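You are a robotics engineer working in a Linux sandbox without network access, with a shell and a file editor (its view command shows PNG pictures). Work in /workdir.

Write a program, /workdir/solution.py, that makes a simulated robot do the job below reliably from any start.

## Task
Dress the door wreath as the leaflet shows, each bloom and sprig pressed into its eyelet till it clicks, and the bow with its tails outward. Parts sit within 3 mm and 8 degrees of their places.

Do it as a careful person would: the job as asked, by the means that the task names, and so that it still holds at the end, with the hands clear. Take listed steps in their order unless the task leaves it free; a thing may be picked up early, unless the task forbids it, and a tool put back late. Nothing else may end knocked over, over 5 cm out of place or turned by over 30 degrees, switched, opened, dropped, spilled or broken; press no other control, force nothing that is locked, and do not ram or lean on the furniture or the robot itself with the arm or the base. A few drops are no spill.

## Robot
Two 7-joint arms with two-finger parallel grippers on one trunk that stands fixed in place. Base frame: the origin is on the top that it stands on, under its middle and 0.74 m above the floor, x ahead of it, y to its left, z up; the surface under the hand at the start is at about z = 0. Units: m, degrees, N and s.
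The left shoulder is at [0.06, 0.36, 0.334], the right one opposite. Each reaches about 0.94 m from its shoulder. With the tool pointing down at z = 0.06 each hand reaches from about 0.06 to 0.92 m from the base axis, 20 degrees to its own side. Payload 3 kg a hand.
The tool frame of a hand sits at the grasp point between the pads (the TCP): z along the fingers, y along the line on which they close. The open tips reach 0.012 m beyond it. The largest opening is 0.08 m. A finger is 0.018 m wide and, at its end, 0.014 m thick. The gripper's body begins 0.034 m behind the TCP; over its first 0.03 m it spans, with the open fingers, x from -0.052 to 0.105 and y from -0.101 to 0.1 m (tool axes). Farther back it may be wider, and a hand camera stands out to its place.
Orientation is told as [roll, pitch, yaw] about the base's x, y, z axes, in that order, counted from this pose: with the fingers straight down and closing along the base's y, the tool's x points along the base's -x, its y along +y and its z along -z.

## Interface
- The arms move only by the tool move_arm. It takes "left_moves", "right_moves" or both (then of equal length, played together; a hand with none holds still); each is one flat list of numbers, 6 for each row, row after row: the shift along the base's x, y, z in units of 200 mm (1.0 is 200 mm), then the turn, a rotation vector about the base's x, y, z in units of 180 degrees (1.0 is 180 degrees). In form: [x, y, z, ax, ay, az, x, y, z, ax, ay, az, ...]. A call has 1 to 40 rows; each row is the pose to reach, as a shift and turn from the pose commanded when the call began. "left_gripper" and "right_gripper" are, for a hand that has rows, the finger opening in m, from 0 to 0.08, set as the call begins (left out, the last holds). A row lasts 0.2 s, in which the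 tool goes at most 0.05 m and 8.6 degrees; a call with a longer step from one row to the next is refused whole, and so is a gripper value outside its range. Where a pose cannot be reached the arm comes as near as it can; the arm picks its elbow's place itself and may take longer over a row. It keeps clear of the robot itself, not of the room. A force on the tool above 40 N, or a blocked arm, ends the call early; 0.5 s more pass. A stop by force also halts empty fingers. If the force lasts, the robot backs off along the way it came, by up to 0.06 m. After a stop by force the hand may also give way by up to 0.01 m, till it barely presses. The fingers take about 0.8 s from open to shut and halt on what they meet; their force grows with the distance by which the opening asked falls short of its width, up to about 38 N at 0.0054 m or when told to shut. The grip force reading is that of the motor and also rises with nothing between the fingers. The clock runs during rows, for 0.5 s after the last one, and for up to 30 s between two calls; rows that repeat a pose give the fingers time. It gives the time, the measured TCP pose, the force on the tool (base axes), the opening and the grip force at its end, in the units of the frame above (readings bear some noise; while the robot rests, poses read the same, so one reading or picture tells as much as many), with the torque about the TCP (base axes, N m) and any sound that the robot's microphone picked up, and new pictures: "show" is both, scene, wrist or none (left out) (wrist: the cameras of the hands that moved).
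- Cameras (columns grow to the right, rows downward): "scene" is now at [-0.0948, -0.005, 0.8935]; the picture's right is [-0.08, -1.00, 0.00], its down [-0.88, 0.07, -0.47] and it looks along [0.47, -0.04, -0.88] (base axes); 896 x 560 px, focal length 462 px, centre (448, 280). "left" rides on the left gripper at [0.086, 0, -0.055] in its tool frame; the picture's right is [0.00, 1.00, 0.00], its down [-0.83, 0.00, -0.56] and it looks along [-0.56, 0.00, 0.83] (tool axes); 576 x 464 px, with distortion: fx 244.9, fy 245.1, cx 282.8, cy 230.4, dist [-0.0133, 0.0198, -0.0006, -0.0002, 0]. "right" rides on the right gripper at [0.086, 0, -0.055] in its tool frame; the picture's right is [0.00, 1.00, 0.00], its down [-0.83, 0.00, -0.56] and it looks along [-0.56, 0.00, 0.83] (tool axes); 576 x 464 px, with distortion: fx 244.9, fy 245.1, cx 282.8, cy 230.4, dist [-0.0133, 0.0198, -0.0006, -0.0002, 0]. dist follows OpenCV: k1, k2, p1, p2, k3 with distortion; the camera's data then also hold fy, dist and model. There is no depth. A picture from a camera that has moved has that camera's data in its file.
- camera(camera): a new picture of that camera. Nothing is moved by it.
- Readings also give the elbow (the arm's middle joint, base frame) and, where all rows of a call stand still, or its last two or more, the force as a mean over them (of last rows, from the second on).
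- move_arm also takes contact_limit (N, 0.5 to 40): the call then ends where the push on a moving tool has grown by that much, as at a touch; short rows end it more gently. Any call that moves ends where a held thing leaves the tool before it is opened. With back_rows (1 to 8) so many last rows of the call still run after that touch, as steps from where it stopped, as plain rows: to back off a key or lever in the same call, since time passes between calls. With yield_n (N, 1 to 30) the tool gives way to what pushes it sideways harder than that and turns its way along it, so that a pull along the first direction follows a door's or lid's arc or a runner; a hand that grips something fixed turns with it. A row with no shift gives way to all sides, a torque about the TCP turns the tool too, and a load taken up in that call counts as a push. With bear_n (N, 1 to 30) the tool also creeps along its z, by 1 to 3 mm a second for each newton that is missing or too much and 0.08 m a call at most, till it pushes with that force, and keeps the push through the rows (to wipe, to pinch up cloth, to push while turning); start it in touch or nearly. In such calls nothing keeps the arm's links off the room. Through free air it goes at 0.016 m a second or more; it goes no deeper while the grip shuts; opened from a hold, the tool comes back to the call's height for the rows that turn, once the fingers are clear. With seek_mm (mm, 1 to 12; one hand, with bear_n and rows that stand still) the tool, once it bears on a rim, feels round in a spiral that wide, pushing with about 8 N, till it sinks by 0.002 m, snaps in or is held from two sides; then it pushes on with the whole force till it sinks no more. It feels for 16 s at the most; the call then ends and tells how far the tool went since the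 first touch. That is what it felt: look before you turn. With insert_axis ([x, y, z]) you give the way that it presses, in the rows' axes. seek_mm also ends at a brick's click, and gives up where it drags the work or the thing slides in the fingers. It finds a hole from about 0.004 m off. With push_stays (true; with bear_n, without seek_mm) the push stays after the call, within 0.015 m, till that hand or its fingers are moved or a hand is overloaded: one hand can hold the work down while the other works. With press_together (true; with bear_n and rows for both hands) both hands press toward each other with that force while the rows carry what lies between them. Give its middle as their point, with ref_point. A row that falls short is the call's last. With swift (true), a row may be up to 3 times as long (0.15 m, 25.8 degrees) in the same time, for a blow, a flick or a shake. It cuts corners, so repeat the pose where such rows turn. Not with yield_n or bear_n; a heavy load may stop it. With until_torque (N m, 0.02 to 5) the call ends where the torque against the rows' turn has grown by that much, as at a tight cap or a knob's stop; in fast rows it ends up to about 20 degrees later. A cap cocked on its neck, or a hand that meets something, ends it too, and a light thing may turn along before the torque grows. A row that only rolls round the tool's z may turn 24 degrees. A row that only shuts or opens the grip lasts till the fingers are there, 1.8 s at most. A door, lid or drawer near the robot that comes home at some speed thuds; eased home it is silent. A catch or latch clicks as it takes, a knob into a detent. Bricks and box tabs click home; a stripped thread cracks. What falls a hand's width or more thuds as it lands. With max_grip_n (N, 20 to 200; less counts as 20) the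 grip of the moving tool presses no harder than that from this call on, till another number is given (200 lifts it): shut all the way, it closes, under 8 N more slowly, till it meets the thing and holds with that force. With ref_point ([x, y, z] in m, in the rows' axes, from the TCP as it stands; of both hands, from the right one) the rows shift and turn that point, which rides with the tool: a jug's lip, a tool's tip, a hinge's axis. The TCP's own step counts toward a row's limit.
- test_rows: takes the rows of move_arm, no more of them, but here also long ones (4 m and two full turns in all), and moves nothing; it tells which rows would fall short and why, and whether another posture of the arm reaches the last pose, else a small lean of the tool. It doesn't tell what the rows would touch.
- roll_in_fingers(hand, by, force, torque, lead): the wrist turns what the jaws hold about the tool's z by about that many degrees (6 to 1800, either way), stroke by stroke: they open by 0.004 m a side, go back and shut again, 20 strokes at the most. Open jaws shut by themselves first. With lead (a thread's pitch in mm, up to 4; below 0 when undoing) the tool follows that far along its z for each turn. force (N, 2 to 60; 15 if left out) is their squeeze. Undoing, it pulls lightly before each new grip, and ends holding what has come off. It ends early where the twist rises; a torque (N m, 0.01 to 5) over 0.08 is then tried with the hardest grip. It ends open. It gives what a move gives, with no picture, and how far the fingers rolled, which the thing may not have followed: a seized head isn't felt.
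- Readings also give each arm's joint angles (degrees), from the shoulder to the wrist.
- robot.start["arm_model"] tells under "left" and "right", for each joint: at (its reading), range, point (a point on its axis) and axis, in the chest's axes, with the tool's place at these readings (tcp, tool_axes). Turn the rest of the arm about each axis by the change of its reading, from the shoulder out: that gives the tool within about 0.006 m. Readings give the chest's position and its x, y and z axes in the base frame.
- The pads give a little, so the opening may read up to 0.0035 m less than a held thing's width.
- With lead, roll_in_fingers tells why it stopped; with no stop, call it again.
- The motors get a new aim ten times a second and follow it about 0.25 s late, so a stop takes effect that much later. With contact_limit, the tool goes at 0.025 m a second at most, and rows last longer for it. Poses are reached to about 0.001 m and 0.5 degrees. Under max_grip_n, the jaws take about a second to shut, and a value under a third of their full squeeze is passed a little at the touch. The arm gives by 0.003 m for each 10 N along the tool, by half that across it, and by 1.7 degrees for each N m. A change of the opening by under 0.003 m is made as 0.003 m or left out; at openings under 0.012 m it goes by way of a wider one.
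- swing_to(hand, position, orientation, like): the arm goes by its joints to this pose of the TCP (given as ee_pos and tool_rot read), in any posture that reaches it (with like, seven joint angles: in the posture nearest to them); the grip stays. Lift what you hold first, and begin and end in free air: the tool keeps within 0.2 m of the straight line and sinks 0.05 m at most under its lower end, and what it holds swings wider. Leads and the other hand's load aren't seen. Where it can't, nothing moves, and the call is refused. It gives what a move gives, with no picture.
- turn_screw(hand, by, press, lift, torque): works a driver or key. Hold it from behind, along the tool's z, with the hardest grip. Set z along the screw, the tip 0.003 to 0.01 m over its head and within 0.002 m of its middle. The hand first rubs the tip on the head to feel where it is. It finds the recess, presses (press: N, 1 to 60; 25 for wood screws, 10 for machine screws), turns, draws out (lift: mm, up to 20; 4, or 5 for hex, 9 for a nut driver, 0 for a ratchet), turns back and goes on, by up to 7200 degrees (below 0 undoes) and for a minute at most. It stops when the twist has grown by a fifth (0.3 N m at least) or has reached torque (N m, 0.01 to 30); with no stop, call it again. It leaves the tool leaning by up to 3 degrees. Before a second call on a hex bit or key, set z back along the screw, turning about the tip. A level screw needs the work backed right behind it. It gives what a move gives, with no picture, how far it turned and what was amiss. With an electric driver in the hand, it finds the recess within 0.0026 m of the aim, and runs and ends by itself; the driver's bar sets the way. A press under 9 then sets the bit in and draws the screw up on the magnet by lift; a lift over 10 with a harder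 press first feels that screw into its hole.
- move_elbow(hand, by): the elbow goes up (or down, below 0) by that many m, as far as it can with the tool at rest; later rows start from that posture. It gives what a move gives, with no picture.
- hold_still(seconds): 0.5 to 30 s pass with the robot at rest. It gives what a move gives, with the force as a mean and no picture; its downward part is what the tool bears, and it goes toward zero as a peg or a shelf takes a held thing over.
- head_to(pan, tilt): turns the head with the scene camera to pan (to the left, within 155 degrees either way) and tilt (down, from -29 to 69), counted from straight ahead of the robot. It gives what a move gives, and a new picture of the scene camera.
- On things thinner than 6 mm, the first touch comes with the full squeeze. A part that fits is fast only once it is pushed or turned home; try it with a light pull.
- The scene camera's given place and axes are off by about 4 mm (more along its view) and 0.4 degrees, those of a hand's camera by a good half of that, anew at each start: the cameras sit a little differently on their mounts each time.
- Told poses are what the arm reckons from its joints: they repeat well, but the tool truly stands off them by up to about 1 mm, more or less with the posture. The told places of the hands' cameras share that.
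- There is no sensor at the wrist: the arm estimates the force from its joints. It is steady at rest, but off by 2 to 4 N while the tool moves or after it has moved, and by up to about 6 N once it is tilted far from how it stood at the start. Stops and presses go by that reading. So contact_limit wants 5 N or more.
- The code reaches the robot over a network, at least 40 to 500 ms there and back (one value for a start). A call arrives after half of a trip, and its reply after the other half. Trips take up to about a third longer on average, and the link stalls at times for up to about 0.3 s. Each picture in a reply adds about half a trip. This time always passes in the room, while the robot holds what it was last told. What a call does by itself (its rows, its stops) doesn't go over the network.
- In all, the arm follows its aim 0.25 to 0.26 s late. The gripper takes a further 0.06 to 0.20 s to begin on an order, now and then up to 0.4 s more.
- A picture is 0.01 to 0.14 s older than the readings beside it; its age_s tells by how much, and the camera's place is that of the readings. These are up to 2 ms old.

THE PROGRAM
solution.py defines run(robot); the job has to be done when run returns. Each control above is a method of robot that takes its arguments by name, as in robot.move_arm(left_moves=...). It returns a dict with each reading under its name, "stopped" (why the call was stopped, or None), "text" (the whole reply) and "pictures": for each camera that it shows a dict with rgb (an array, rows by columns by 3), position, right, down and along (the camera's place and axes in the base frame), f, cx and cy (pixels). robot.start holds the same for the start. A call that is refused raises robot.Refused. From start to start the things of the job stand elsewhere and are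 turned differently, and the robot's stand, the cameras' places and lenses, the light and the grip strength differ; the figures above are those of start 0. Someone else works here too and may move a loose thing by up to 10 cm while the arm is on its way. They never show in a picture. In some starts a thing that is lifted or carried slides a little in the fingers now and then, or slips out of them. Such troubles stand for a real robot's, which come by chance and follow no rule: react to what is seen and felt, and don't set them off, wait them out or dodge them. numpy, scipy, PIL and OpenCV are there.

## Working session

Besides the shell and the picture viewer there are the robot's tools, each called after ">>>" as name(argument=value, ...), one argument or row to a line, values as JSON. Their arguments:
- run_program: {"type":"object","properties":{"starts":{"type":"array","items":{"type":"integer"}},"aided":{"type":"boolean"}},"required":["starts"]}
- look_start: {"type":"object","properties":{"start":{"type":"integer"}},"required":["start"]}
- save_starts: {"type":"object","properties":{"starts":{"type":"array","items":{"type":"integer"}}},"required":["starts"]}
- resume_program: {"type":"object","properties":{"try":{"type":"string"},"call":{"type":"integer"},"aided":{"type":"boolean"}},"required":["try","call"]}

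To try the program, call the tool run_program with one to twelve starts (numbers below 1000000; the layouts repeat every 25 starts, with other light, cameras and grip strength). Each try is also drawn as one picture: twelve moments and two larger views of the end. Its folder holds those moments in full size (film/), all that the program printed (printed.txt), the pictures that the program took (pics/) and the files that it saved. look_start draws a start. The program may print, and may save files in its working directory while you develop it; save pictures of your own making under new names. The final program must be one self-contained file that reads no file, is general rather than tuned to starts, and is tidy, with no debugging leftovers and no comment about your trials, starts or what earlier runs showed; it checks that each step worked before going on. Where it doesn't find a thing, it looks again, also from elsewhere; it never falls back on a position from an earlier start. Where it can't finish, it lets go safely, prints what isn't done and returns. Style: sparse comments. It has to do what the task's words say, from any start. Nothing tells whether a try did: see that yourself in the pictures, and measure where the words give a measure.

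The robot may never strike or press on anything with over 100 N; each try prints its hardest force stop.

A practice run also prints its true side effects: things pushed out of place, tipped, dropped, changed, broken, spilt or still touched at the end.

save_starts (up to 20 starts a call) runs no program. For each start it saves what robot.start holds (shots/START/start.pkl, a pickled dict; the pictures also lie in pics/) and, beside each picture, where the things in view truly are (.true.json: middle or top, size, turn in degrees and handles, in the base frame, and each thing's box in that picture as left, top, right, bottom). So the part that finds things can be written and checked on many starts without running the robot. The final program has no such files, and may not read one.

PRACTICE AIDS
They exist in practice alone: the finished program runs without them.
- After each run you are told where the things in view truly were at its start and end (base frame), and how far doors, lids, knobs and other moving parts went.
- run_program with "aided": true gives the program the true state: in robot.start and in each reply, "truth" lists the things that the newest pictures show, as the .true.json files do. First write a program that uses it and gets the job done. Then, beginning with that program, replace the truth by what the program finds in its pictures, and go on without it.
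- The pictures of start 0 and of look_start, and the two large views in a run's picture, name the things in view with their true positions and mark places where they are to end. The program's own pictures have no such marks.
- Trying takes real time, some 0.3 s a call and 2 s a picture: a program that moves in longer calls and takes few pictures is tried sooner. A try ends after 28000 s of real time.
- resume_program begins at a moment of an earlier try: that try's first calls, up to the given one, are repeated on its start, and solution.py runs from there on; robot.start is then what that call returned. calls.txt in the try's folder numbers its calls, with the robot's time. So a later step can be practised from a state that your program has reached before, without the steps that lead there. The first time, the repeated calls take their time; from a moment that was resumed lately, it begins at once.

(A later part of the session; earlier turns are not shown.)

View /workdir/v/a.png

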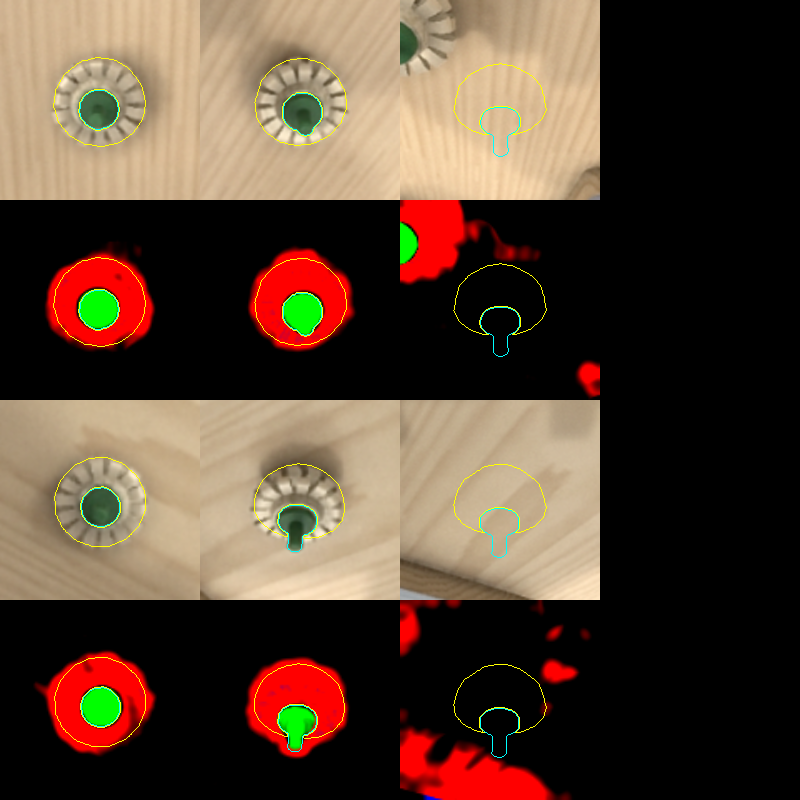

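```bash
cd /workdir && cat src/c_arms.py src/b_space.py; sed -n 108,116p runs/032_start66/calls.txt | cut -c1-300; sed -n 183,189p runs/032_start65/calls.txt | cut -c1-300
```

```text
# ---------------------------------------------------------------- moving

class Arms:
    """The robot's calls, with the commanded poses kept track of."""

    def __init__(self, robot):
        self.robot, self.reply, self.heard = robot, robot.start, ''
        self.aim = {hand: self.tool(hand) for hand in HANDS}

    def tool(self, hand):
        axes = Rotation.from_euler('xyz', self.reply[hand + '_tool_rot'], degrees=True).as_matrix() @ DOWN
        return frame(self.reply[hand + '_ee_pos'], axes)

    def joints(self, hand):
        return rad(self.reply[hand + '_joint angles'])

    def force(self, hand):
        return np.array(self.reply[hand + '_force'])

    def width(self, hand):
        return self.reply[hand + '_grip_width']

    def rows(self, hand, goals, step):
        poses = [self.aim[hand]]
        for goal in goals:
            start = poses[-1]
            length, angle = apart(start, goal)
            count = max(1, int(np.ceil(max(length / step, angle / rad(6)))))
            poses += [blend(start, goal, i / count) for i in range(1, count + 1)]
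        return poses[1:]

    def numbers(self, hand, poses):
        base = self.aim[hand]
        return [float(v) for pose in poses for v in
                np.r_[(pose[:3, 3] - base[:3, 3]) / 0.2, rotvec(pose[:3, :3] @ base[:3, :3].T) / np.pi]]

    def reaches(self, hand, *goals):
        reply = self.robot.test_rows(**{hand + '_moves': self.numbers(hand, self.rows(hand, goals, 0.005)[:40])})
        return 'fall short' not in reply['text']

    def go(self, hand, *goals, step=0.015, hold=0, opening=None, show='none', **options):
        """Straight tool moves; true unless the call was stopped or fell well short."""
        poses = self.rows(hand, goals or [self.aim[hand]], step)
        poses += poses[-1:] * hold
        if opening is not None:
            options[hand + '_gripper'] = float(opening)
        while poses:
            batch, poses = poses[:40], poses[40:]
            self.reply = self.robot.move_arm(**{hand + '_moves': self.numbers(hand, batch)},
                                             show='none' if poses else show, **options)
            self.aim[hand], self.heard = batch[-1], self.heard + self.reply['text']
            astray = apart(self.aim[hand], self.tool(hand))[0] > 0.01
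            if self.reply['stopped'] or astray or 'bear_n' in options:
                self.aim[hand] = self.tool(hand)
                return not self.reply['stopped'] and not astray
        return True

    def swing(self, hand, goal):
        """One straight joint move, in halves where the tool would stray from its chord or the robot refuses it."""
        start = self.joints(hand)
        track = links(hand, np.linspace(start, goal, 9))[6][:, :3, 3]
        stray = norm(track - np.linspace(track[0], track[-1], 9), axis=1).max()
        tool = links(hand, goal)[6]
        angles = Rotation.from_matrix(tool[:3, :3] @ DOWN).as_euler('xyz', degrees=True)
        if stray < 0.12 and track[:, 2].min() > track[[0, -1], 2].min() - 0.03:
            try:
                self.reply = self.robot.swing_to(hand=hand, position=tool[:3, 3].tolist(), orientation=angles.tolist(),
                                                 like=np.degrees(goal).tolist())
                self.aim[hand] = self.tool(hand) if self.reply['stopped'] else tool
                if self.reply['stopped']:
                    raise Setback('the %s arm was stopped on its way' % hand)
                return
            except self.robot.Refused:
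                if np.abs(goal - start).max() < rad(15):
                    raise
        self.swing(hand, (start + goal) / 2)
        self.swing(hand, goal)

    def travel(self, space, goal):
        for seed in range(3):
            try:
                for joints in space.route(self.joints(space.hand), goal, seed):
                    self.swing(space.hand, joints)
                return
            except self.robot.Refused:
                pass
        raise Setback('the %s arm refused its way' % space.hand)


# ---------------------------------------------------------------- clearance and paths

# Balls (link, x, y, z, radius) that cover the right arm; the left one is its mirror image.
ARM = np.array([
    (0, 0, -.08, 0, .06), (0, 0, -.03, 0, .06), (0, 0, -.035, -.07, .058), (0, 0, 0, -.12, .06), (0, 0, 0, -.17, .06),
    (1, 0, .08, 0, .06), (1, 0, .03, 0, .06), (1, 0, .035, .07, .058), (1, 0, 0, .12, .06), (1, 0, 0, .17, .06),
    (2, 0, 0, .22, .06), (2, .035, .025, .275, .058), (2, .0825, .063, .316, .06), (2, .0825, .02, .316, .056),
    (3, 0, -.02, 0, .056), (3, 0, -.063, 0, .06), (3, -.045, -.025, .04, .058), (3, -.0825, 0, .095, .06),
    (4, 0, 0, -.23, .06), (4, 0, .045, -.18, .045), (4, 0, .078, -.135, .035), (4, 0, .088, -.095, .033),
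    (4, 0, .092, -.055, .036), (4, 0, .082, 0, .049), (4, 0, .035, 0, .052),
    (5, 0, -.005, 0, .05), (5, -.088, 0, -.035, .048), (5, -.088, 0, .015, .048), (5, -.045, 0, 0, .05),
    (6, 0, 0, -.135, .047)])
PALM = np.array([(0, y, -.07, .035) for y in (-.07, -.035, 0, .035, .07)] +
                [(.092, 0, -.06, .022), (.055, 0, -.085, .018), (-.035, 0, -.062, .025)])
ARM_LINK = ARM[:, 0].astype(int)
BALL_LINK = np.r_[ARM_LINK, [7] * len(PALM)]
BALL_RADIUS = np.r_[ARM[:, 4], PALM[:, 3]]
PALM_SPARE = np.array([.047, .038, .034, .038, .047, .033, .034, .039])
PALM_SKIN = np.vstack([
    lattice((-.02, 0, .02), np.linspace(-.1, .1, 13), [-.035], [.001]),
    lattice((-.03, .03), np.linspace(-.1, .1, 7), (-.058, -.1), [.002]),
    lattice([-.051], (-.017, 0, .017), (-.041, -.062, -.084), [.002]),
    lattice([-.036], (-.017, .017), [-.041], [.002]), PALM[:-1]])
FINGER_SKIN = np.vstack([
    lattice((-.009, 0, .009), (.001, .0135), (.0115, .002, -.008), [.0005]),
    lattice((-.01, .01), [.02], [-.02], [.001]), lattice((-.01, .01), [.026], [-.032], [.001])])

# A box, or with a bend a disc or ring of that mean radius; its edges are rounded by the pad.
Solid = namedtuple('Solid', 'pose half pad bend', defaults=(0.0, None))


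def distance(solid, points):
    local = np.abs((points - solid.pose[:3, 3]) @ solid.pose[:3, :3])
    if solid.bend is not None:
        local[..., 0] = np.abs(np.hypot(local[..., 0], local[..., 1]) - solid.bend)
        local[..., 1] = 0
    local -= solid.half
    return norm(np.maximum(local, 0), axis=-1) + np.minimum(local.max(-1), 0) - solid.pad


def clearance(solids, points, radii, most):
    """Smallest gap, up to `most`, between each set of balls and the solids."""
    sets = points.reshape((-1,) + points.shape[-2:])
    middles = (sets.min(1) + sets.max(1)) / 2
    reach = (norm(sets - middles[:, None], axis=-1) + radii).max(1)
    gap = np.full(len(sets), most)
    for solid in solids:
        near = distance(solid, middles) - reach < gap
        if near.any():
            gap[near] = np.minimum(gap[near], (distance(solid, sets[near]) - radii).min(1))
    return gap.reshape(points.shape[:-2])


def hand_skin(opening):
    finger = FINGER_SKIN + [0, opening / 2, 0, 0]
    return np.vstack([PALM_SKIN, finger, finger * [1, -1, 1, 1]])


def skin_gap(solids, tools, skin, most=0.03):
    return clearance(solids, carry(tools, skin[:, :3]), skin[:, 3], most)


def arm_balls(hand, joints):
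    frames = links(hand, joints)
    centres = ARM[:, 1:4] * [1, SENSE[hand][0], 1]
    return np.concatenate([carry(frames[i], centres[ARM_LINK == i]) for i in range(7)] +
                          [carry(frames[6], PALM[:, :3])], -2)


def base_solids(hand):
    foot = SHOULDER[hand] * [1, 1, 0]
    return [Solid(frame(foot + [-.06, 0, 0]), (.07, .074, .001), .02),
            Solid(frame(foot), (.045, 1, .125), .02, 0), Solid(frame(foot + [-.07, 0, 0]), (.06, .04, .1), .025)]


MAST = [Solid(frame(), (.048, 1, .085), .005, 0), Solid(frame((-.01, 0, .095)), (.08, .028, .011), .005),
        Solid(frame((-.075, 0, .5), spin(1, rad(-10.6))), (.016, .016, .41), .008),
        Solid(frame((-.12, 0, .93)), (.06, .06, .05), .03)]
ROBOT = [Solid(frame((-.06, 0, .45)), (.02, .012, .45), .01)] + base_solids('left') + base_solids('right')
OWN_MARGIN = 0.034


class Space:
    """What one arm has to keep clear of, with its hand at a given opening and load."""

    def __init__(self, hand, solids, other_joints, skin):
        self.hand, self.skin, self.solids = hand, skin, solids + MAST + ROBOT
        self.other = arm_balls(OTHER[hand], other_joints)

    def hand_gap(self, tools, most=0.03):
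        return skin_gap(self.solids, tools, self.skin, most)

    def base_gap(self, tools):
        """Spare room of the hand beyond what the robot keeps from its own body."""
        return np.minimum(clearance(ROBOT, carry(tools, PALM[:, :3]), PALM[:, 3] + PALM_SPARE, 0.05),
                          skin_gap(ROBOT, tools, self.skin[len(PALM_SKIN):][:2 * len(FINGER_SKIN)], 0.08) - 0.03)

    def tightness(self, tools, margin):
        """Cost of the hand's nearness to things; infinite where it comes within the margin."""
        base = self.base_gap(tools)
        gap = np.zeros(len(tools))
        if (base > 0).any():
            gap[base > 0] = self.hand_gap(tools[base > 0], 0.012)
        return np.where(gap > margin, 0.005 / (np.maximum(gap, 0) + 0.001) + 0.004 / (np.abs(base) + 0.003), np.inf)

    def body_gap(self, joints):
        """Spare room of the arm's links; below zero a posture is not used."""
        balls = arm_balls(self.hand, joints)
        outer, inner, moving = BALL_LINK >= 4, BALL_LINK <= 1, (BALL_LINK >= 2) & (BALL_LINK < 7)
        palm, forearm, lower = BALL_LINK == 7, BALL_LINK == 4, moving & (BALL_LINK >= 3)
        return np.min([
            self.base_gap(links(self.hand, joints)[6]),
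            clearance(self.solids, balls[:, moving], BALL_RADIUS[moving], 0.08) - 0.012,
            clearance(ROBOT, balls[:, lower], BALL_RADIUS[lower], 0.1) - OWN_MARGIN,
            self.between(balls[:, outer], BALL_RADIUS[outer], balls[:, inner], BALL_RADIUS[inner]) - OWN_MARGIN + 0.004,
            self.between(balls[:, ~inner], BALL_RADIUS[~inner], self.other[None], BALL_RADIUS) - OWN_MARGIN + 0.004,
            self.between(balls[:, palm], BALL_RADIUS[palm], balls[:, forearm], BALL_RADIUS[forearm])], 0)

    @staticmethod
    def between(a, a_radii, b, b_radii):
        square = (a * a).sum(-1)[:, :, None] + (b * b).sum(-1)[:, None] - 2 * a @ np.swapaxes(b, 1, 2)
        return (np.sqrt(np.maximum(square, 0)) - a_radii[:, None] - b_radii).min((1, 2))

    def ranked(self, tool, near=None, pull=0.05):
        """Usable postures for a tool pose with their costs, the best first."""
        options = postures(self.hand, tool)
        if not len(options):
            return options, np.zeros(0)
        gap = self.body_gap(options)
        cost = (0.05 / (spare(options) + 0.02)).sum(1) + 0.008 / (np.maximum(gap, 0) + 0.005)
        cost += 0.25 * options[:, 2] ** 2 + 0.08 * options[:, 4] ** 2 + 0.03 / (np.abs(options[:, 1]) + 0.05)
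        if near is not None:
            cost += pull * norm(options - near, axis=1)
        order = [i for i in cost.argsort() if gap[i] > 0]
        return options[order], cost[order]

    def route(self, start, goal, seed=0):
        """Chain of straight joint moves, from two random trees that grow toward each other."""
        ends = np.array([start, goal])
        body_need = np.minimum(self.body_gap(ends) - 0.002, 0.004) - 0.004
        hand_need = np.minimum(self.hand_gap(links(self.hand, ends)[6]) - 0.002, 0.012) - 0.012
        weights = np.array([.7, .7, .5, .55, .3, .3, .12])
        random = np.random.default_rng(seed)

        def advance(a, b):
            line = np.linspace(a, b, int(np.abs(b - a) @ weights / 0.018) + 3)
            ease = np.clip(1 - norm(line[:, None] - ends, axis=-1) / 0.35, 0, 1)
            free = ((self.body_gap(line) > 0.004 + (ease * body_need).min(1)) &
                    (self.hand_gap(links(self.hand, line)[6], 0.013) > 0.012 + (ease * hand_need).min(1)))
            return (b, True) if free.all() else (line[int(free.argmin() * 0.7)], False)

        def grow(tree, toward):
            branch = min(tree, key=lambda chain: norm((chain[-1] - toward) * weights))
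            reached, arrived = advance(branch[-1], toward)
            tree.append(branch + [reached])
            return arrived

        if seed == 0 and advance(start, goal)[1]:
            return [goal]
        trees = [[start]], [[goal]]
        for i in range(400):
            share = np.clip(random.uniform() + random.normal(0, 0.4, 7), 0, 1)
            noise = random.choice([0.1, 0.3, 0.7]) * (random.normal(size=7) - [0, .6, 0, .4, 0, 0, 0])
            grow(trees[i % 2], np.clip(start + share * (goal - start) + noise, LOW + 0.05, HIGH - 0.05))
            if grow(trees[1 - i % 2], trees[i % 2][-1][-1]):
                break
        else:
            raise Setback('no clear way for the %s arm' % self.hand)
        chain = trees[0][-1] + trees[1][-1][-2::-1]
        for _ in range(4):
            for i in range(len(chain) - 2, 0, -1):
                before, after = chain[i - 1], chain[i + 1]
                if len(chain) > 3 - (seed == 0) and advance(before, after)[1]:
                    del chain[i]
                    continue
                middle = np.clip(chain[i], np.minimum(before, after), np.maximum(before, after))
                for pull in (middle, (before + after) / 2) if seed == 0 else ():
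                    nearer = chain[i] + 0.4 * (pull - chain[i])
                    if advance(before, nearer)[1] and advance(nearer, after)[1]:
                        chain[i] = nearer
        return chain[1:]
108 247.9 s move_arm
109 252.7 s swing_to
110 253.6 s move_arm
111 260.0 s swing_to
112 262.7 s swing_to
113 263.8 s move_arm
114 265.8 s move_arm
115 266.7 s move_arm
116 268.3 s swing_to
183 440.5 s move_arm
184 445.6 s swing_to
185 446.6 s move_arm
186 452.6 s swing_to
187 454.1 s move_arm
188 456.1 s move_arm
189 457.2 s move_arm
```

```bash
cd /workdir && ./K 32 65 186 330 | cut -c1-200 | head -90; grep -n "force\|stop" runs/032_start65/dev.txt | cut -c1-220 | head
```

```text
#187 measure: Setback the pompom is not where it was seen
EXP the pompom is not where it was seen
#198 check_ring n 15 seat 0 moved [0.4 -0.2]
#198 survey ring [350.5 115.8] 0.1 bow[522 468] pin[174 -196] pom[178 418] pom[196 -110] pom[414 -318] n=16
#198 plan_grip left lean 0 slant 0 cost 2.8
#200 measure sprig tilt 0 /0 err [1.2 1.1 -0.5] at [409 -158 31] fits [0.81] pic 59
#202 measure sprig tilt 0 /0 err [1.1 1.2 -0.5] at [409 -158 31] fits [0.82 0.8 ] pic 60
 go {6} ok True off [-0.4 0.2 0.4] F [3.8 -0.4 1.2] 
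UPSET sprig
#219 measure sprig tilt 53 /53 err [0.1 0. -0.3] at [356 124 16] fits [0.8 0.8] pic 64
#219 plan_grip left lean -10 slant 43 cost 4.4
#221 measure sprig tilt 53 /53 err [0.1 -0. -0.5] at [356 124 16] fits [0.8 0.8 0.84] pic 65
#223 measure sprig tilt 52 /53 err [0.1 0. -0.7] at [356 124 16] fits [0.8 0.8 0.84 0.85] pic 66
#228 feel tilt 52 /53 err [0.7 0.5 -0.8] turn 0.5 fit 0.89 w 33.9 pic 67
#232 feel tilt 0 /1 err [-0.3 0.1 -0.3] turn 0.2 fit 0.89 w 33.9 pic 68
#232 check_ring n 5 seat 2 moved [0.4 -0. ]
#233 feel tilt 0 /1 err [0.5 0.2 -0.1] turn 0.1 fit 0.91 w 33.9 pic 69
#233 check_ring n 3 seat 2 moved [-0. 0.]
 go {7} ok True off [-0.1 -0.3 1.5] F [-0.7 1.7 4.1] 
#235 enter True seat 2 depth 3.0 cost 2.1 slant 10
 go {26} ok True off [0. 0. 6.9] F [-5.5 3.7 19.1] snap
#240 check_ring n 6 seat 2 moved [0.5 0.3]
#240 press seat 2 sprig ==========
#240 plan_grip left lean -0 slant 0 cost 3.0
#242 measure sprig tilt 0 /0 err [1.1 0.6 -0.5] at [339 -84 31] fits [0.82] pic 71
#244 measure sprig tilt 0 /0 err [1. 0.5 -0.5] at [339 -84 31] fits [0.82 0.8 ] pic 72
 go {6} ok True off [-0. -0.3 -0.3] F [2.8 3.1 -0.5] 
UPSET sprig
#263 measure sprig tilt 152 /150 err [-0.4 0.2 0.4] at [199 219 12] fits [0.91 0.89] pic 76
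#263 plan_grip right lean 120 slant 33 cost 29.5
#268 measure sprig tilt 149 /150 err [-0.2 0.4 -0.5] at [199 219 12] fits [0.91 0.88 0.81] pic 77
#270 measure sprig tilt 150 /150 err [-0.1 0.4 -0.7] at [200 219 11] fits [0.91 0.88 0.81 0.74] pic 78
#275 feel tilt 150 /150 err [-0.1 0.3 0. ] turn 1.4 fit 0.87 w 33.4 pic 79
 go {6} ok True off [-0.5 0.2 0.7] F [-2.6 1.4 0.5] 
#284 set_down at [359.6 120.2 42.2] tilt 55
#288 measure sprig tilt 54 /53 err [0.6 0.5 -0.6] at [349 112 16] fits [0.79 0.82] pic 82
#288 plan_grip right lean -10 slant 44 cost 4.8
#291 measure sprig tilt 54 /53 err [0.6 0.4 -0.7] at [349 112 16] fits [0.79 0.83 0.83] pic 83
#293 measure sprig tilt 53 /53 err [0.7 0.2 -0.6] at [349 112 16] fits [0.79 0.83 0.84 0.84] pic 84
#298 feel tilt 53 /53 err [0.9 0. -1.2] turn 1.0 fit 0.89 w 33.9 pic 85
#302 feel tilt 0 /0 err [0.6 -0.4 -0.4] turn 0.4 fit 0.89 w 33.9 pic 86
#302 check_ring n 5 seat 1 moved [-0.9 -1. ]
#303 feel tilt 0 /0 err [1.3 -0.7 -0.5] turn 0.2 fit 0.89 w 33.9 pic 87
#303 check_ring n 4 seat 1 moved [0.7 -0.3]
 go {7} ok True off [0.1 -0.4 1.4] F [-1.8 -2.3 3.9] 
#305 enter True seat 1 depth 3.1 cost 2.2 slant 10
 go {26} ok True off [0.3 0.7 7. ] F [-3.6 -3.7 15.4] snap
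#310 check_ring n 4 seat 1 moved [-0.3 1.1]
#310 press seat 1 sprig ==========
#321 check_ring n 13 seat 0 moved [0.1 -0.4]
#321 survey ring [351.1 115.2] 0.3 bow[522 468] pin[174 -196] pom[178 418] pom[196 -110] pom[414 -318] n=14
FINAL 3 1:spr z27 2:spr z27 t0 5:flo z27 t1
END t 750.5 calls 322
13:   #60 ! move_arm ["stopped in row 8 (right hand): the force on the tool changed by as much as was asked; the commanded pose now lies on the row's line, as far along as t"]
21:   #82 ! move_arm ["stopped in row 8 (right hand): the force on the tool changed by as much as was asked; the commanded pose now lies on the row's line, as far along as t"]
29:   #104 ! move_arm ["stopped in row 8 (right hand): the force on the tool changed by as much as was asked; the commanded pose now lies on the row's line, as far along as t"]
50:   #154 ! move_arm ["stopped in row 3 (left hand): the force on the tool changed by as much as was asked; the commanded pose now lies on the row's line, as far along as th"]
55:   #156 ! move_arm ['heard: snap', 'stopped in row 5 (left hand): the force on the tool passed its limit at 42 N (the readings are from after the stop); the commanded pose is now the mea']
```

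```bash
cd /workdir && cp -r src src_032 && python build.py && wc solution.py && cat src/a_geom.py src/d_pic.py
```

```text
 1740 10272 85909 solution.py
"""Dresses the door wreath: bow, sprigs, red roses, pompoms and pink roses, in the leaflet's order."""
import itertools
from collections import namedtuple

import cv2
import numpy as np
from scipy.optimize import least_squares, minimize
from scipy.spatial.transform import Rotation

HANDS = ('left', 'right')
OTHER = {'left': 'right', 'right': 'left'}
X, Y, Z = np.eye(3)
DOWN = np.diag([-1.0, 1.0, -1.0])
norm = np.linalg.norm
rad = np.radians


class Setback(Exception):
    """A step did not work out."""


class Missing(Setback):
    """A close look does not show the part that was expected."""


# A picture or a fit that yields nothing usable counts as a setback too.
FAULTS = (Setback, ValueError, IndexError, cv2.error)


def spin(axis, angle):
    angle = np.asarray(angle, float)
    out = np.zeros(angle.shape + (3, 3))
    i, j = (axis + 1) % 3, (axis + 2) % 3
    out[..., axis, axis] = 1
    out[..., i, i] = out[..., j, j] = np.cos(angle)
    out[..., j, i] = np.sin(angle)
    out[..., i, j] = -out[..., j, i]
    return out


def rotation(vector):
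    return Rotation.from_rotvec(vector).as_matrix()


def rotvec(matrix):
    return Rotation.from_matrix(matrix).as_rotvec()


def frame(position=(0, 0, 0), axes=np.eye(3)):
    position, axes = np.asarray(position, float), np.asarray(axes)
    out = np.zeros(np.broadcast_shapes(position.shape[:-1], axes.shape[:-2]) + (4, 4))
    out[..., :3, :3], out[..., :3, 3], out[..., 3, 3] = axes, position, 1
    return out


def inverse(pose):
    return np.linalg.inv(pose)


def carry(pose, points):
    return np.asarray(points) @ np.swapaxes(pose[..., :3, :3], -1, -2) + pose[..., None, :3, 3]


def shifted(pose, by):
    out = np.array(pose)
    out[..., :3, 3] += by
    return out


def blend(a, b, share):
    turn = rotation(share * rotvec(b[:3, :3] @ a[:3, :3].T))
    return frame(a[:3, 3] + share * (b[:3, 3] - a[:3, 3]), turn @ a[:3, :3])


def apart(a, b):
    return norm(a[:3, 3] - b[:3, 3]), norm(rotvec(b[:3, :3] @ a[:3, :3].T))


def leaning(pose):
    return np.arccos(np.clip(pose[..., 2, 2], -1, 1))


def heading(pose):
    return np.arctan2(pose[..., 1, 0], pose[..., 0, 0])


def lattice(*axes):
    return np.array(list(itertools.product(*axes)), float)


# ---------------------------------------------------------------- arms

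SHOULDER = {'left': np.array([0.06, 0.36, 0.334]), 'right': np.array([0.06, -0.36, 0.334])}
SENSE = {'left': np.array([-1, 1, -1, 1, -1, 1, -1]), 'right': np.ones(7)}
UPPER, FORE, WRIST = np.array([0.0825, 0, 0.316]), np.array([-0.0825, 0, 0.384]), np.array([-0.088, 0, 0.207])
LOW = rad([-164, -99, -164, 42, -164, -33, -209])
HIGH = rad([164, 99, 164, 174, 164, 179, 119])


def links(hand, joints):
    """Frames of the seven links; the last one is the tool's."""
    joints = np.asarray(joints) * SENSE[hand]
    axes, place, out = np.eye(3), SHOULDER[hand], []
    for i in range(7):
        axes = axes @ spin(1 if i % 2 else 2, joints[..., i])
        out.append(frame(place, axes))
        if i in (2, 3, 5):
            place = place + axes @ {2: UPPER, 3: FORE, 5: WRIST}[i]
    return out


def spare(joints):
    return np.minimum(joints - LOW, HIGH - joints)


def postures(hand, tool, last=rad(np.arange(-204, 116, 3.0))):
    """All joint sets within the limits that give this tool pose, for the given angles of the last joint."""
    last = last * SENSE[hand][6]
    sixth = tool[:3, :3] @ spin(2, -last)
    span = tool[:3, 3] - sixth @ WRIST - SHOULDER[hand]
    a, b = norm(UPPER), norm(FORE)
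    found = []
    with np.errstate(invalid='ignore'):
        q4 = np.arccos(((span ** 2).sum(1) - a * a - b * b) / (2 * a * b))
        q4 += np.arctan2(UPPER[0], UPPER[2]) - np.arctan2(FORE[0], FORE[2])
        span4, span6 = spin(1, -q4) @ UPPER + FORE, np.einsum('nji,nj->ni', sixth, span)
        fold = np.arccos(span4[:, 2] / np.hypot(span6[:, 0], span6[:, 2]))
        for side in (1, -1):
            q6 = side * fold - np.arctan2(span6[:, 0], span6[:, 2])
            span5 = np.einsum('nij,nj->ni', spin(1, q6), span6)
            q5 = np.arctan2(0, span4[:, 0]) - np.arctan2(span5[:, 1], span5[:, 0])
            m = sixth @ spin(1, -q6) @ spin(2, -q5) @ spin(1, -q4)
            for s in (1, -1):
                q = np.c_[np.arctan2(s * m[:, 1, 2], s * m[:, 0, 2]), s * np.arccos(np.clip(m[:, 2, 2], -1, 1)),
                          np.arctan2(s * m[:, 2, 1], -s * m[:, 2, 0]), q4, q5, q6]
                found.append(np.c_[(q + np.pi) % (2 * np.pi) - np.pi, last] * SENSE[hand])
        found = np.concatenate(found)
        return found[spare(found).min(1) > rad(2)]


def follow(hand, joints, goal, steps=4):
    """Joint sets along a straight tool path, each nearest to the one before; None where it leaves the reach."""
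    start, path = links(hand, joints)[6], [joints]
    for i in range(1, steps + 1):
        options = postures(hand, blend(start, goal, i / steps), path[-1][6] + rad(np.arange(-24, 24.1, 1.0)))
        change = norm(options - path[-1], axis=1)
        if not len(options) or change.min() > 0.45:
            return None
        path.append(options[(change + 0.003 / spare(options).min(1)).argmin()])


# ---------------------------------------------------------------- pictures

def ramp(values, low, high):
    return np.clip((values - low) / (high - low), 0, 1).astype(np.float32)


def blur(image, sigma):
    return cv2.GaussianBlur(image, (0, 0), sigma)


def plane(xs, ys, z):
    return np.stack(np.broadcast_arrays(xs[:, None], ys, z), -1)


def nudge(pose, change):
    """The pose moved in its own axes by a shift and a rotation vector."""
    return pose @ frame(change[:3], rotation(change[3:]))


def camera_pose(data):
    axes = np.stack([data['right'], data['down'], data['along']], 1)
    return frame(data['position'], Rotation.from_matrix(axes).as_matrix())


class Picture:
    """A picture as tones: log red over green, log green over blue and log green, all zero on the table's wood."""

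    def __init__(self, data, pose, covers, wood=None):
        self.pose, self.lens = pose, data.get('dist', np.zeros(5))
        self.focal, self.middle = np.array([data['f'], data.get('fy', data['f'])]), np.array([data['cx'], data['cy']])
        logs = np.log(data['rgb'].astype(np.float32) + 4)
        self.tone = np.dstack([logs[..., 0] - logs[..., 1], logs[..., 1] - logs[..., 2], logs[..., 1]])
        self.range = np.full(logs.shape[:2], 9, np.float32)
        self.cover(covers)
        self.wood = self.find_wood() if wood is None else wood
        self.tone -= self.wood

    def cover(self, bodies):
        """Leaves out what lies behind these convex bodies."""
        for body in bodies:
            if ((body - self.pose[:3, 3]) @ self.pose[:3, 2]).mean() > 0.02:
                layer = np.full_like(self.range, 9)
                near = norm(body - self.pose[:3, 3], axis=1).min() - 0.01
                cv2.fillConvexPoly(layer, cv2.convexHull(np.rint(self.pixels(body)).astype(np.int32)), near)
                np.minimum(self.range, layer, out=self.range)

    def find_wood(self):
        tones, shown = self.sample(plane(np.arange(0.12, 0.48, 0.005), np.arange(-0.42, 0.36, 0.005), 0.0))
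        tones = tones[shown]
        yellow = tones @ [0.5, 1, 0]
        low, high = np.percentile(yellow, (55, 82))
        return np.median(tones[(yellow >= low) & (yellow <= high)], 0)

    def pixels(self, points):
        local = (points - self.pose[:3, 3]) @ self.pose[:3, :3]
        flat = np.clip(local[..., :2] / np.maximum(local[..., 2:], 0.01), -3, 3)
        x, y, square = flat[..., 0], flat[..., 1], (flat ** 2).sum(-1, keepdims=True)
        k1, k2, p1, p2, k3 = self.lens
        skew = 2 * flat * (p1 * y + p2 * x)[..., None] + square * np.array([p2, p1])
        return (flat * (1 + square * (k1 + square * (k2 + square * k3))) + skew) * self.focal + self.middle

    def sample(self, points):
        """The tones at a sheet of points, and which of these are in open view."""
        at = self.pixels(points).astype(np.float32)
        return (cv2.remap(self.tone, at, None, cv2.INTER_LINEAR, borderMode=cv2.BORDER_REPLICATE),
                cv2.remap(self.range, at, None, cv2.INTER_NEAREST) > norm(points - self.pose[:3, 3], axis=-1))


def hue(tone):
    """Magenta against green: zero on wood, boards and anything grey, in light and shade."""
    return 0.84 * tone[..., 0] - 0.54 * tone[..., 1]


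def bumps(tone, size):
    """Contrast that runs in all directions, unlike that of edges and grain; `size` is its scale in pixels."""
    light = blur(tone[..., 2] + tone[..., 0] * np.minimum(np.abs(hue(tone)), 0.6), 0.45 * size)
    dx, dy = np.gradient(light)
    xx, xy, yy = (blur(product, 1.5 * size) for product in (dx * dx, dx * dy, dy * dy))
    return size * np.sqrt(np.maximum((xx + yy) / 2 - np.hypot((xx - yy) / 2, xy), 0))


def greyness(tone):
    return ramp(-tone[..., 1], 0.08, 0.2)


BALL = np.array([p / norm(p) for p in lattice(*[(-1, 0, 1)] * 3) if p.any()]) * 1.08


def circle(radius, count):
    return spin(2, np.linspace(0, 2 * np.pi, count, endpoint=False)) @ [radius, 0, 0]


def slices(solid, count=1):
    """Convex bodies that together hold what there is of a solid above the table."""
    x, y, z = np.array(solid.half) + solid.pad
    ground = lattice((-x, x), (-y, y), [0]) if solid.bend is None else circle(1.04 * (x + solid.bend), 12)
    levels = np.linspace(-z, z, count + 1)
    return [np.maximum(carry(solid.pose, np.vstack([ground + low * Z, ground + high * Z])), [-9, -9, 0])
            for low, high in zip(levels, levels[1:])]


def finger_covers(tool, opening):
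    pad = lattice((-.0105, .0105), (-.001, .0155), (.0135, -.009))
    shank = np.vstack([lattice((-.0115, .0115), (.003, .018), [-.008]), lattice((-.013, .013), (.0, .032), [-.036])])
    fingers = [(body + [0, opening / 2, 0]) * [1, side, 1] for body in (pad, shank) for side in (1, -1)]
    return [carry(tool, body) for body in fingers + [lattice((-.03, .03), (-.1, 0, .1), (-.034, -.06))]]


def robot_covers(arms, camera):
    covers = [body for solid in MAST[:3] + ROBOT[1:] if solid.half[2] > 0.01 for body in slices(solid, 10)]
    for hand in HANDS:
        seen, balls = (BALL_LINK < 5) | (hand != camera), arm_balls(hand, arms.joints(hand))
        covers += [centre + BALL * radius for centre, radius in zip(balls[seen], BALL_RADIUS[seen])]
        if hand != camera:
            covers += finger_covers(links(hand, arms.joints(hand))[6], arms.width(hand))
    return covers
```

```bash
cd /workdir && cat src/f_find.py src/g_world.py; python -m pyflakes solution.py 2>&1 | head; grep -n "LOG\|truth\|open(\|pickle" solution.py
```

```text
# ---------------------------------------------------------------- finding things on the table

RING_TOP, BOARD_TOP, BOARD_HALF = 0.0203, 0.018, np.array([0.14, 0.102])
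CARD = np.array([(0, -.21, .01), (0, .21, .01), (.157, .21, .263), (.157, -.21, .263)])
ORDER = ('bow', 'sprig', 'red rose', 'pompom', 'pink rose')
# The leaflet's pattern, from the bow's slot round either half of the ring; the ring's x points at the slot.
PATTERN = ('sprig', 'red rose', 'pompom', 'pink rose', 'sprig', 'pink rose', 'pompom', 'red rose')
SEAT_KINDS = ['bow'] + [kind for kind in PATTERN for _ in range(2)]
SEATS = np.array([(0.119, 0, RING_TOP)] +
                 [spin(2, side * rad(31 + 19.867 * k)) @ [0.114 if k % 2 else 0.122, 0, RING_TOP]
                  for k in range(len(PATTERN)) for side in (1, -1)])
Find = namedtuple('Find', 'kind centre strength length')
PITCH = 0.002
XS, YS = np.arange(-0.12, 0.9, PITCH), np.arange(-1.0, 1.0, PITCH)


def placed(spots):
    spots = np.asarray(spots, float)
    return frame(spots * [1, 1, 0], spin(2, spots[..., 2]))


def search(score, *axes):
    """The place (x, y, turn) with the best score, from a grid that is then narrowed."""
    spots, steps = lattice(*axes), np.array([axis[1] - axis[0] if len(axis) > 1 else 0 for axis in axes])
    for _ in range(5):
        scores = np.concatenate([score(placed(spots[i:i + 8000])) for i in range(0, len(spots), 8000)])
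        steps = steps / 2
        best, spots = spots[scores.argmax()], spots[scores.argmax()] + lattice(*[range(-2, 3)] * 3) * steps
    return placed(best), scores.max()


def read(chart, points):
    cells = ((points[..., 1::-1] - [YS[0], XS[0]]) / PITCH).astype(np.float32)
    return cv2.remap(chart, cells, None, cv2.INTER_LINEAR)


def rim(points, count):
    return np.vstack([np.linspace(a, b, count, endpoint=False) for a, b in zip(points, np.roll(points, 1, 0))])


def charts(pictures, height):
    return [picture.sample(plane(XS, YS, height)) for picture in pictures]


def merged(layers):
    """Mean of charts, each with its weights."""
    total = sum(weight for _, weight in layers)
    return np.float32(sum(chart * weight for chart, weight in layers) / np.maximum(total, 0.5))


def best_span(values):
    """The slice with the largest sum."""
    sums = np.cumsum(np.r_[0, values])
    end = (sums - np.minimum.accumulate(sums)).argmax()
    return slice(sums[:end + 1].argmin(), end)


def find_table(pictures):
    """Lowest and highest x and y of the table's top: the rectangle that holds most wood and little else."""
    wood = merged([((1 - greyness(tone)) * (np.abs(hue(tone)) < 0.15) - 0.4, shown)
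                   for tone, shown in charts(pictures, 0.0)]) - 0.002
    rows = (XS > 0) & (XS < 0.5)
    for _ in range(2):
        columns = best_span(wood[rows].sum(0))
        rows = best_span(wood[:, columns].sum(1))
    return np.c_[XS[rows][[2, -3]], YS[columns][[2, -3]]]


def find_leaflet(pictures, xs, ys, band):
    """The leaflet's pose among these places, from the contrast across a band round its edge."""
    middle = CARD.mean(0)
    inner, outer = (rim(CARD + (CARD - middle) * [1, 0.6, 1] * share, 20) for share in (-band, 2 * band))

    def contrast(picture, poses):
        (inside, a), (outside, b) = (picture.sample(carry(poses, points)) for points in (inner, outer))
        light = np.clip(inside[..., 2], -0.6, 0.6) - np.clip(outside[..., 2], -0.6, 0.6)
        return (np.clip(greyness(inside) - greyness(outside) + 2 * light, -0.6, 0.6) * a * b).mean(1)

    turns = rad(np.arange(-9, 10, 2))
    return search(lambda poses: sum(contrast(picture, poses) for picture in pictures), xs, ys, turns)[0]


def find_boards(pictures, table):
    grey = merged([(greyness(tone) - 0.5, shown) for tone, shown in charts(pictures, BOARD_TOP)])
    square = np.array([(1, 1, 0), (1, -1, 0), (-1, -1, 0), (-1, 1, 0)])
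    inner, outer = (rim(square * np.r_[BOARD_HALF + margin, 0], 6) for margin in (-0.007, 0.007))
    grey, boards = blur(grey, 2.5), []

    def score(poses):
        taken = sum(norm(poses[:, :3, 3] - board[:3, 3], axis=1) < 0.2 for board in boards)
        return (read(grey, carry(poses, inner)) - read(grey, carry(poses, outer))).mean(1) - taken

    for _ in range(2):
        board, fit = search(score, np.arange(0.1, table[1, 0] - 0.1, 0.01), np.arange(*table[:, 1], 0.01),
                            rad(np.arange(-90, 90, 6)))
        if fit > 0.25:
            boards.append(board)
    return boards


def find_band(pictures):
    """The middle of the ring, from its dark band."""
    light = merged([(np.clip(tone[..., 2], -0.6, 0.2) * (1 - greyness(tone)), shown)
                    for tone, shown in charts(pictures, RING_TOP)])
    band = [circle(radius, 24) for radius in (0.08, 0.1, 0.132, 0.152)]

    def score(poses):
        inner, low, high, outer = (read(light, carry(poses, points)) for points in band)
        return (np.clip(inner - low, -0.3, 0.3) + np.clip(outer - high, -0.3, 0.3)).mean(1)

    return search(score, np.arange(0.1, 0.7, 0.006), np.arange(-0.6, 0.6, 0.006), [0])[0][:3, 3]


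def find_ring(pictures, filled, near, play):
    """The ring's pose in each picture, from its holes and the parts on it; all agree on its turn, within the play."""
    free = np.array([seat not in filled for seat in range(len(SEATS))])
    tints = np.array([{'sprig': -1, 'pompom': 0}.get(kind, 1) for kind in SEAT_KINDS]) * ~free

    def scorer(picture):
        (tone, shown), (above, shown_above) = (picture.sample(plane(XS, YS, RING_TOP + z)) for z in (0, 0.013))
        spots = np.clip(np.abs(blur(tone[..., 2], 4.5) - blur(tone[..., 2], 1.6)), 0, 0.3) * shown
        spots, tint = np.float32(spots - blur(spots, 6)), blur(np.clip(hue(above), -0.4, 0.4) * shown_above, 4)
        return lambda poses: (read(spots, carry(poses, SEATS)) * free +
                              0.4 * read(tint, carry(poses, SEATS)) * tints).mean(1)

    scores, places = [scorer(picture) for picture in pictures], near[:2, 3, None] + np.arange(-0.018, 0.019, 0.003)
    turn = max(heading(near) + np.arange(-play, play, rad(1.5)),
               key=lambda turn: sum(score(placed(lattice(*places, [turn]))).max() for score in scores))
    return [search(score, *places, turn + rad([-1.5, 0, 1.5]))[0] for score in scores]


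def on_board(boards, points, margin=0.0):
    inside = np.zeros(np.shape(points)[:-1], bool)
    for board in boards:
        inside |= (np.abs((points - board[:3, 3]) @ board[:3, :2]) < BOARD_HALF + margin).all(-1)
    return inside


def length_of(layers, i, j):
    """Length of the red patch at a cell, in the picture that shows it shortest."""
    lengths = []
    for red, weight in layers:
        window = np.s_[max(i - 30, 0):i + 31, max(j - 30, 0):j + 31]
        _, labels = cv2.connectedComponents(cv2.dilate(np.uint8(red[window] > 0.3), np.ones((3, 3))))
        label = labels[min(i, 30), min(j, 30)]
        if weight[i, j] > 0.95 and label:
            lengths.append(max(cv2.minAreaRect(np.argwhere(labels == label).astype(np.float32))[1]) * PITCH)
    return min(lengths, default=0.0)


def find_parts(pictures, table, boards):
    """Kind, centre and strength of everything that looks like a part, the strongest first."""
    disc = cv2.getStructuringElement(cv2.MORPH_ELLIPSE, (15, 15)).astype(np.float32)
    cells = plane(XS, YS, 0.026)
    over_board = on_board(boards, cells, -0.02)
    layers, reds = {'warm': [], 'red': [], 'sprig': [], 'pompom': []}, []
    for picture, (tone, shown) in zip(pictures, charts(pictures, 0.026)):
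        def mean(chart):
            return cv2.filter2D(np.float32(chart * shown), -1, disc / disc.sum())

        tint, share = hue(tone), mean(1)
        weight = ramp(share, 0.4, 0.9) * np.maximum(0.55 / norm(cells - picture.pose[:3, 3], axis=-1), 1) ** 2
        rough = np.maximum(ramp(bumps(tone, 1.0), 0.015, 0.05), 0.7 * over_board)
        cream = rough * (1 - greyness(tone)) * ramp(np.abs(blur(tint, 3)), 0.2, 0.1)
        looks = ramp(tint, 0.2, 0.5), ramp(tone[..., 0] + tone[..., 1], 0.4, 0.9), greenness(tone), cream
        for name, chart in zip(layers, looks):
            layers[name].append((mean(chart) / np.maximum(share, 0.4), weight))
        reds.append((looks[0], share))
    maps = {name: merged(layer) for name, layer in layers.items()}
    inside = ((cells[..., :2] > table[0]) & (cells[..., :2] < table[1] + 0.02)).all(-1)
    found = []
    for name in ('warm', 'sprig', 'pompom'):
        chart = blur(maps[name], 2.5) * inside
        for i, j in np.argwhere((chart == cv2.dilate(chart, np.ones((15, 15)))) & (chart > 0.12)):
            kind = name
            if name == 'warm':
                kind = 'red rose' if maps['red'][i, j] > 0.35 * maps[name][i, j] else 'pink rose'
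            found.append(Find(kind, cells[i, j], chart[i, j], length_of(reds, i, j) if kind == 'red rose' else 0))
    return sorted(found, key=lambda find: -find.strength)


def find_eyelets(picture, ring, seats):
    """Pixels of the open eyelets that show, by seat."""
    steps = np.arange(-55, 56) * 0.0002
    radius = np.hypot(*np.meshgrid(steps[30:-30], steps[30:-30])) - 0.0032
    edge = radius * np.exp(-(radius / 0.0006) ** 2)
    edge = np.float32(np.where(edge > 0, edge / edge[edge > 0].sum(), -edge / edge[edge < 0].sum()))
    found = {}
    for seat in set(seats) - {0}:
        sheet = plane(steps, steps, 0.0) + carry(ring, SEATS)[seat]
        tone, shown = picture.sample(sheet)
        scores = cv2.matchTemplate(np.log(np.exp(tone[..., 2]) + 0.06), edge, cv2.TM_CCORR)
        i, j = np.unravel_index(scores.argmax(), scores.shape)
        disc = np.s_[i + 5:i + 46, j + 5:j + 46]
        distinct = 0 < min(i, j) and max(i, j) < 60 and scores[i, j] > 0.2
        if distinct and shown[disc].all() and abs(hue(tone[disc]).mean() + 0.2) < 0.35:
            found[seat] = picture.pixels(sheet[i + 25, j + 25])
    return found


# ---------------------------------------------------------------- what is known of the table

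STEM_LENGTH, SEATED_DEPTH, BOARD_FLOOR = 0.012, 0.0118, 0.006


class Part:
    """A part that is not on the ring yet; a pegged one still stands in its hole in a board."""

    def __init__(self, kind, centre, pose=None):
        self.kind, self.centre, self.pose, self.pegged, self.failures = kind, centre, pose, False, 0

    def place(self, pose):
        self.centre, self.pose = core(pose), pose

    def solid(self):
        if self.pose is None:
            radius = 0.034 if self.kind == 'bow' else 0.013
            return Solid(frame((*self.centre[:2], 0.022)), (radius, 1, 0.018), 0.009, 0)
        if self.kind == 'bow':
            return Solid(self.pose @ frame((0, 0.012, 0.0215)), (0.0335, 0.022, 0.0075), 0.002)
        return Solid(self.pose @ frame((0, 0, 0.027)), (0.0105, 1, 0.006), 0.008, 0)

    def hull(self):
        if self.pose is None:
            return slices(self.solid())[0]
        return carry(self.pose @ frame(CORE), (OUTLINE[self.kind] - CORE) * 1.15)


class World:
    def __init__(self):
        self.table = self.leaflet = self.ring = None
        self.boards, self.parts, self.filled, self.doubts = [], [], set(), []

    def card(self):
        return carry(self.leaflet, CARD.mean(0) + (CARD - CARD.mean(0)) * 1.06)

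    def free(self, kind=None):
        return [seat for seat, name in enumerate(SEAT_KINDS) if seat not in self.filled and kind in (None, name)]

    def seat(self, seat, turn=0.0):
        """Pose of a part that sits home; the bow's tails point away from the ring's middle."""
        return self.ring @ frame(SEATS[seat] - SEATED_DEPTH * Z, spin(2, np.asarray(turn) - np.pi / 2))

    def seated(self):
        return [Part(SEAT_KINDS[seat], core(self.seat(seat)), self.seat(seat)) for seat in self.filled]

    def floor(self, points, margin=0.0):
        return BOARD_TOP * on_board(self.boards, points, margin)

    def over_ring(self, point, margin):
        return abs(norm((point - self.ring[:3, 3])[:2]) - 0.116) < 0.023 + margin

    def seat_under(self, part):
        """The eyelet of its own kind in which a part stands without having clicked, if any."""
        for seat in self.free(part.kind):
            off = inverse(self.seat(seat)) @ part.pose
            if norm(off[:2, 3]) < 0.004 and off[2, 3] < 0.01 and leaning(off) < rad(20) and (seat or off[0, 0] > 0):
                return seat

    def room(self):
        """The table, the walls along its far and right edges, the shelf above it and the leaflet."""
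        far, right = self.table[1, 0], self.table[0, 1]
        leaflet = Solid(frame((far, 0, 0)), (0.24, 2, 0.28))
        if self.leaflet is not None:
            far, slope = min(far, self.leaflet[0, 3] + 0.19), CARD[3] - CARD[0]
            face = self.leaflet @ frame(CARD.mean(0), spin(1, np.arctan2(slope[0], slope[2])))
            leaflet = Solid(face @ frame((0.1, 0, 0)), (0.1, 0.215, norm(slope) / 2), 0.005)
        return [Solid(frame((0, 0, -1)), (2, 2, 1)), Solid(frame((far + 1, 0, 0)), (1, 2, 2), 0.012), leaflet,
                Solid(frame((0, right - 1, 0)), (2, 1, 2), 0.012), Solid(frame((far + 0.77, 0, 1.68)), (1, 2, 1), 0.01)]

    def fixtures(self):
        return ([Solid(self.ring @ frame((0, 0, 0.01)), (0.023, 1, 0.0103), 0, 0.116)] +
                [Solid(board @ frame((0, 0, 0.008)), (*BOARD_HALF, 0.009), 0.001) for board in self.boards] +
                [part.solid() for part in self.seated()])

    def things(self, but=None):
        return self.fixtures() + [part.solid() for part in self.parts if part is not but]

    def take_stock(self, pictures):
        """Lists the parts that are not on the ring yet; those that have not moved keep what is known of them."""
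        def worth(kind, find):
            doubts = sum(kind == name and norm(find.centre - centre) < 0.025 for name, centre in self.doubts)
            if kind == 'bow':
                return max(find.length - 0.046, 0) / 0.02 - find.strength - doubts
            return find.strength - 0.3 * doubts - 0.3 * (kind == 'pompom' and self.over_ring(find.centre, 0.017))

        taken = [part.solid() for part in self.seated()] + MAST + ROBOT
        finds = [find for find in find_parts(pictures, self.table, self.boards)
                 if all(distance(solid, find.centre) > 0.008 for solid in taken)]
        parts, reds = [], [find for find in finds if find.kind == 'red rose']
        if reds and self.free('bow'):
            bow = max(reds, key=lambda find: worth('bow', find))
            loops = [find for find in reds
                     if norm(find.centre - bow.centre) < 0.05 and abs(find.length - bow.length) < 0.004]
            parts.append(Part('bow', np.mean([find.centre for find in loops], 0)))
        for kind in ('red rose', 'pink rose', 'sprig', 'pompom'):
            same = [find for find in finds
                    if find.kind == kind and all(norm(find.centre - part.centre) > 0.03 for part in parts)]
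            same.sort(key=lambda find: -worth(kind, find))
            parts += [Part(kind, find.centre) for find in same[:len(self.free(kind))]]
        self.parts = [next((old for old in self.parts if old.kind == part.kind and
                            norm((old.centre - part.centre)[:2]) < 0.014), part) for part in parts]
python3.13: No module named pyflakes
```

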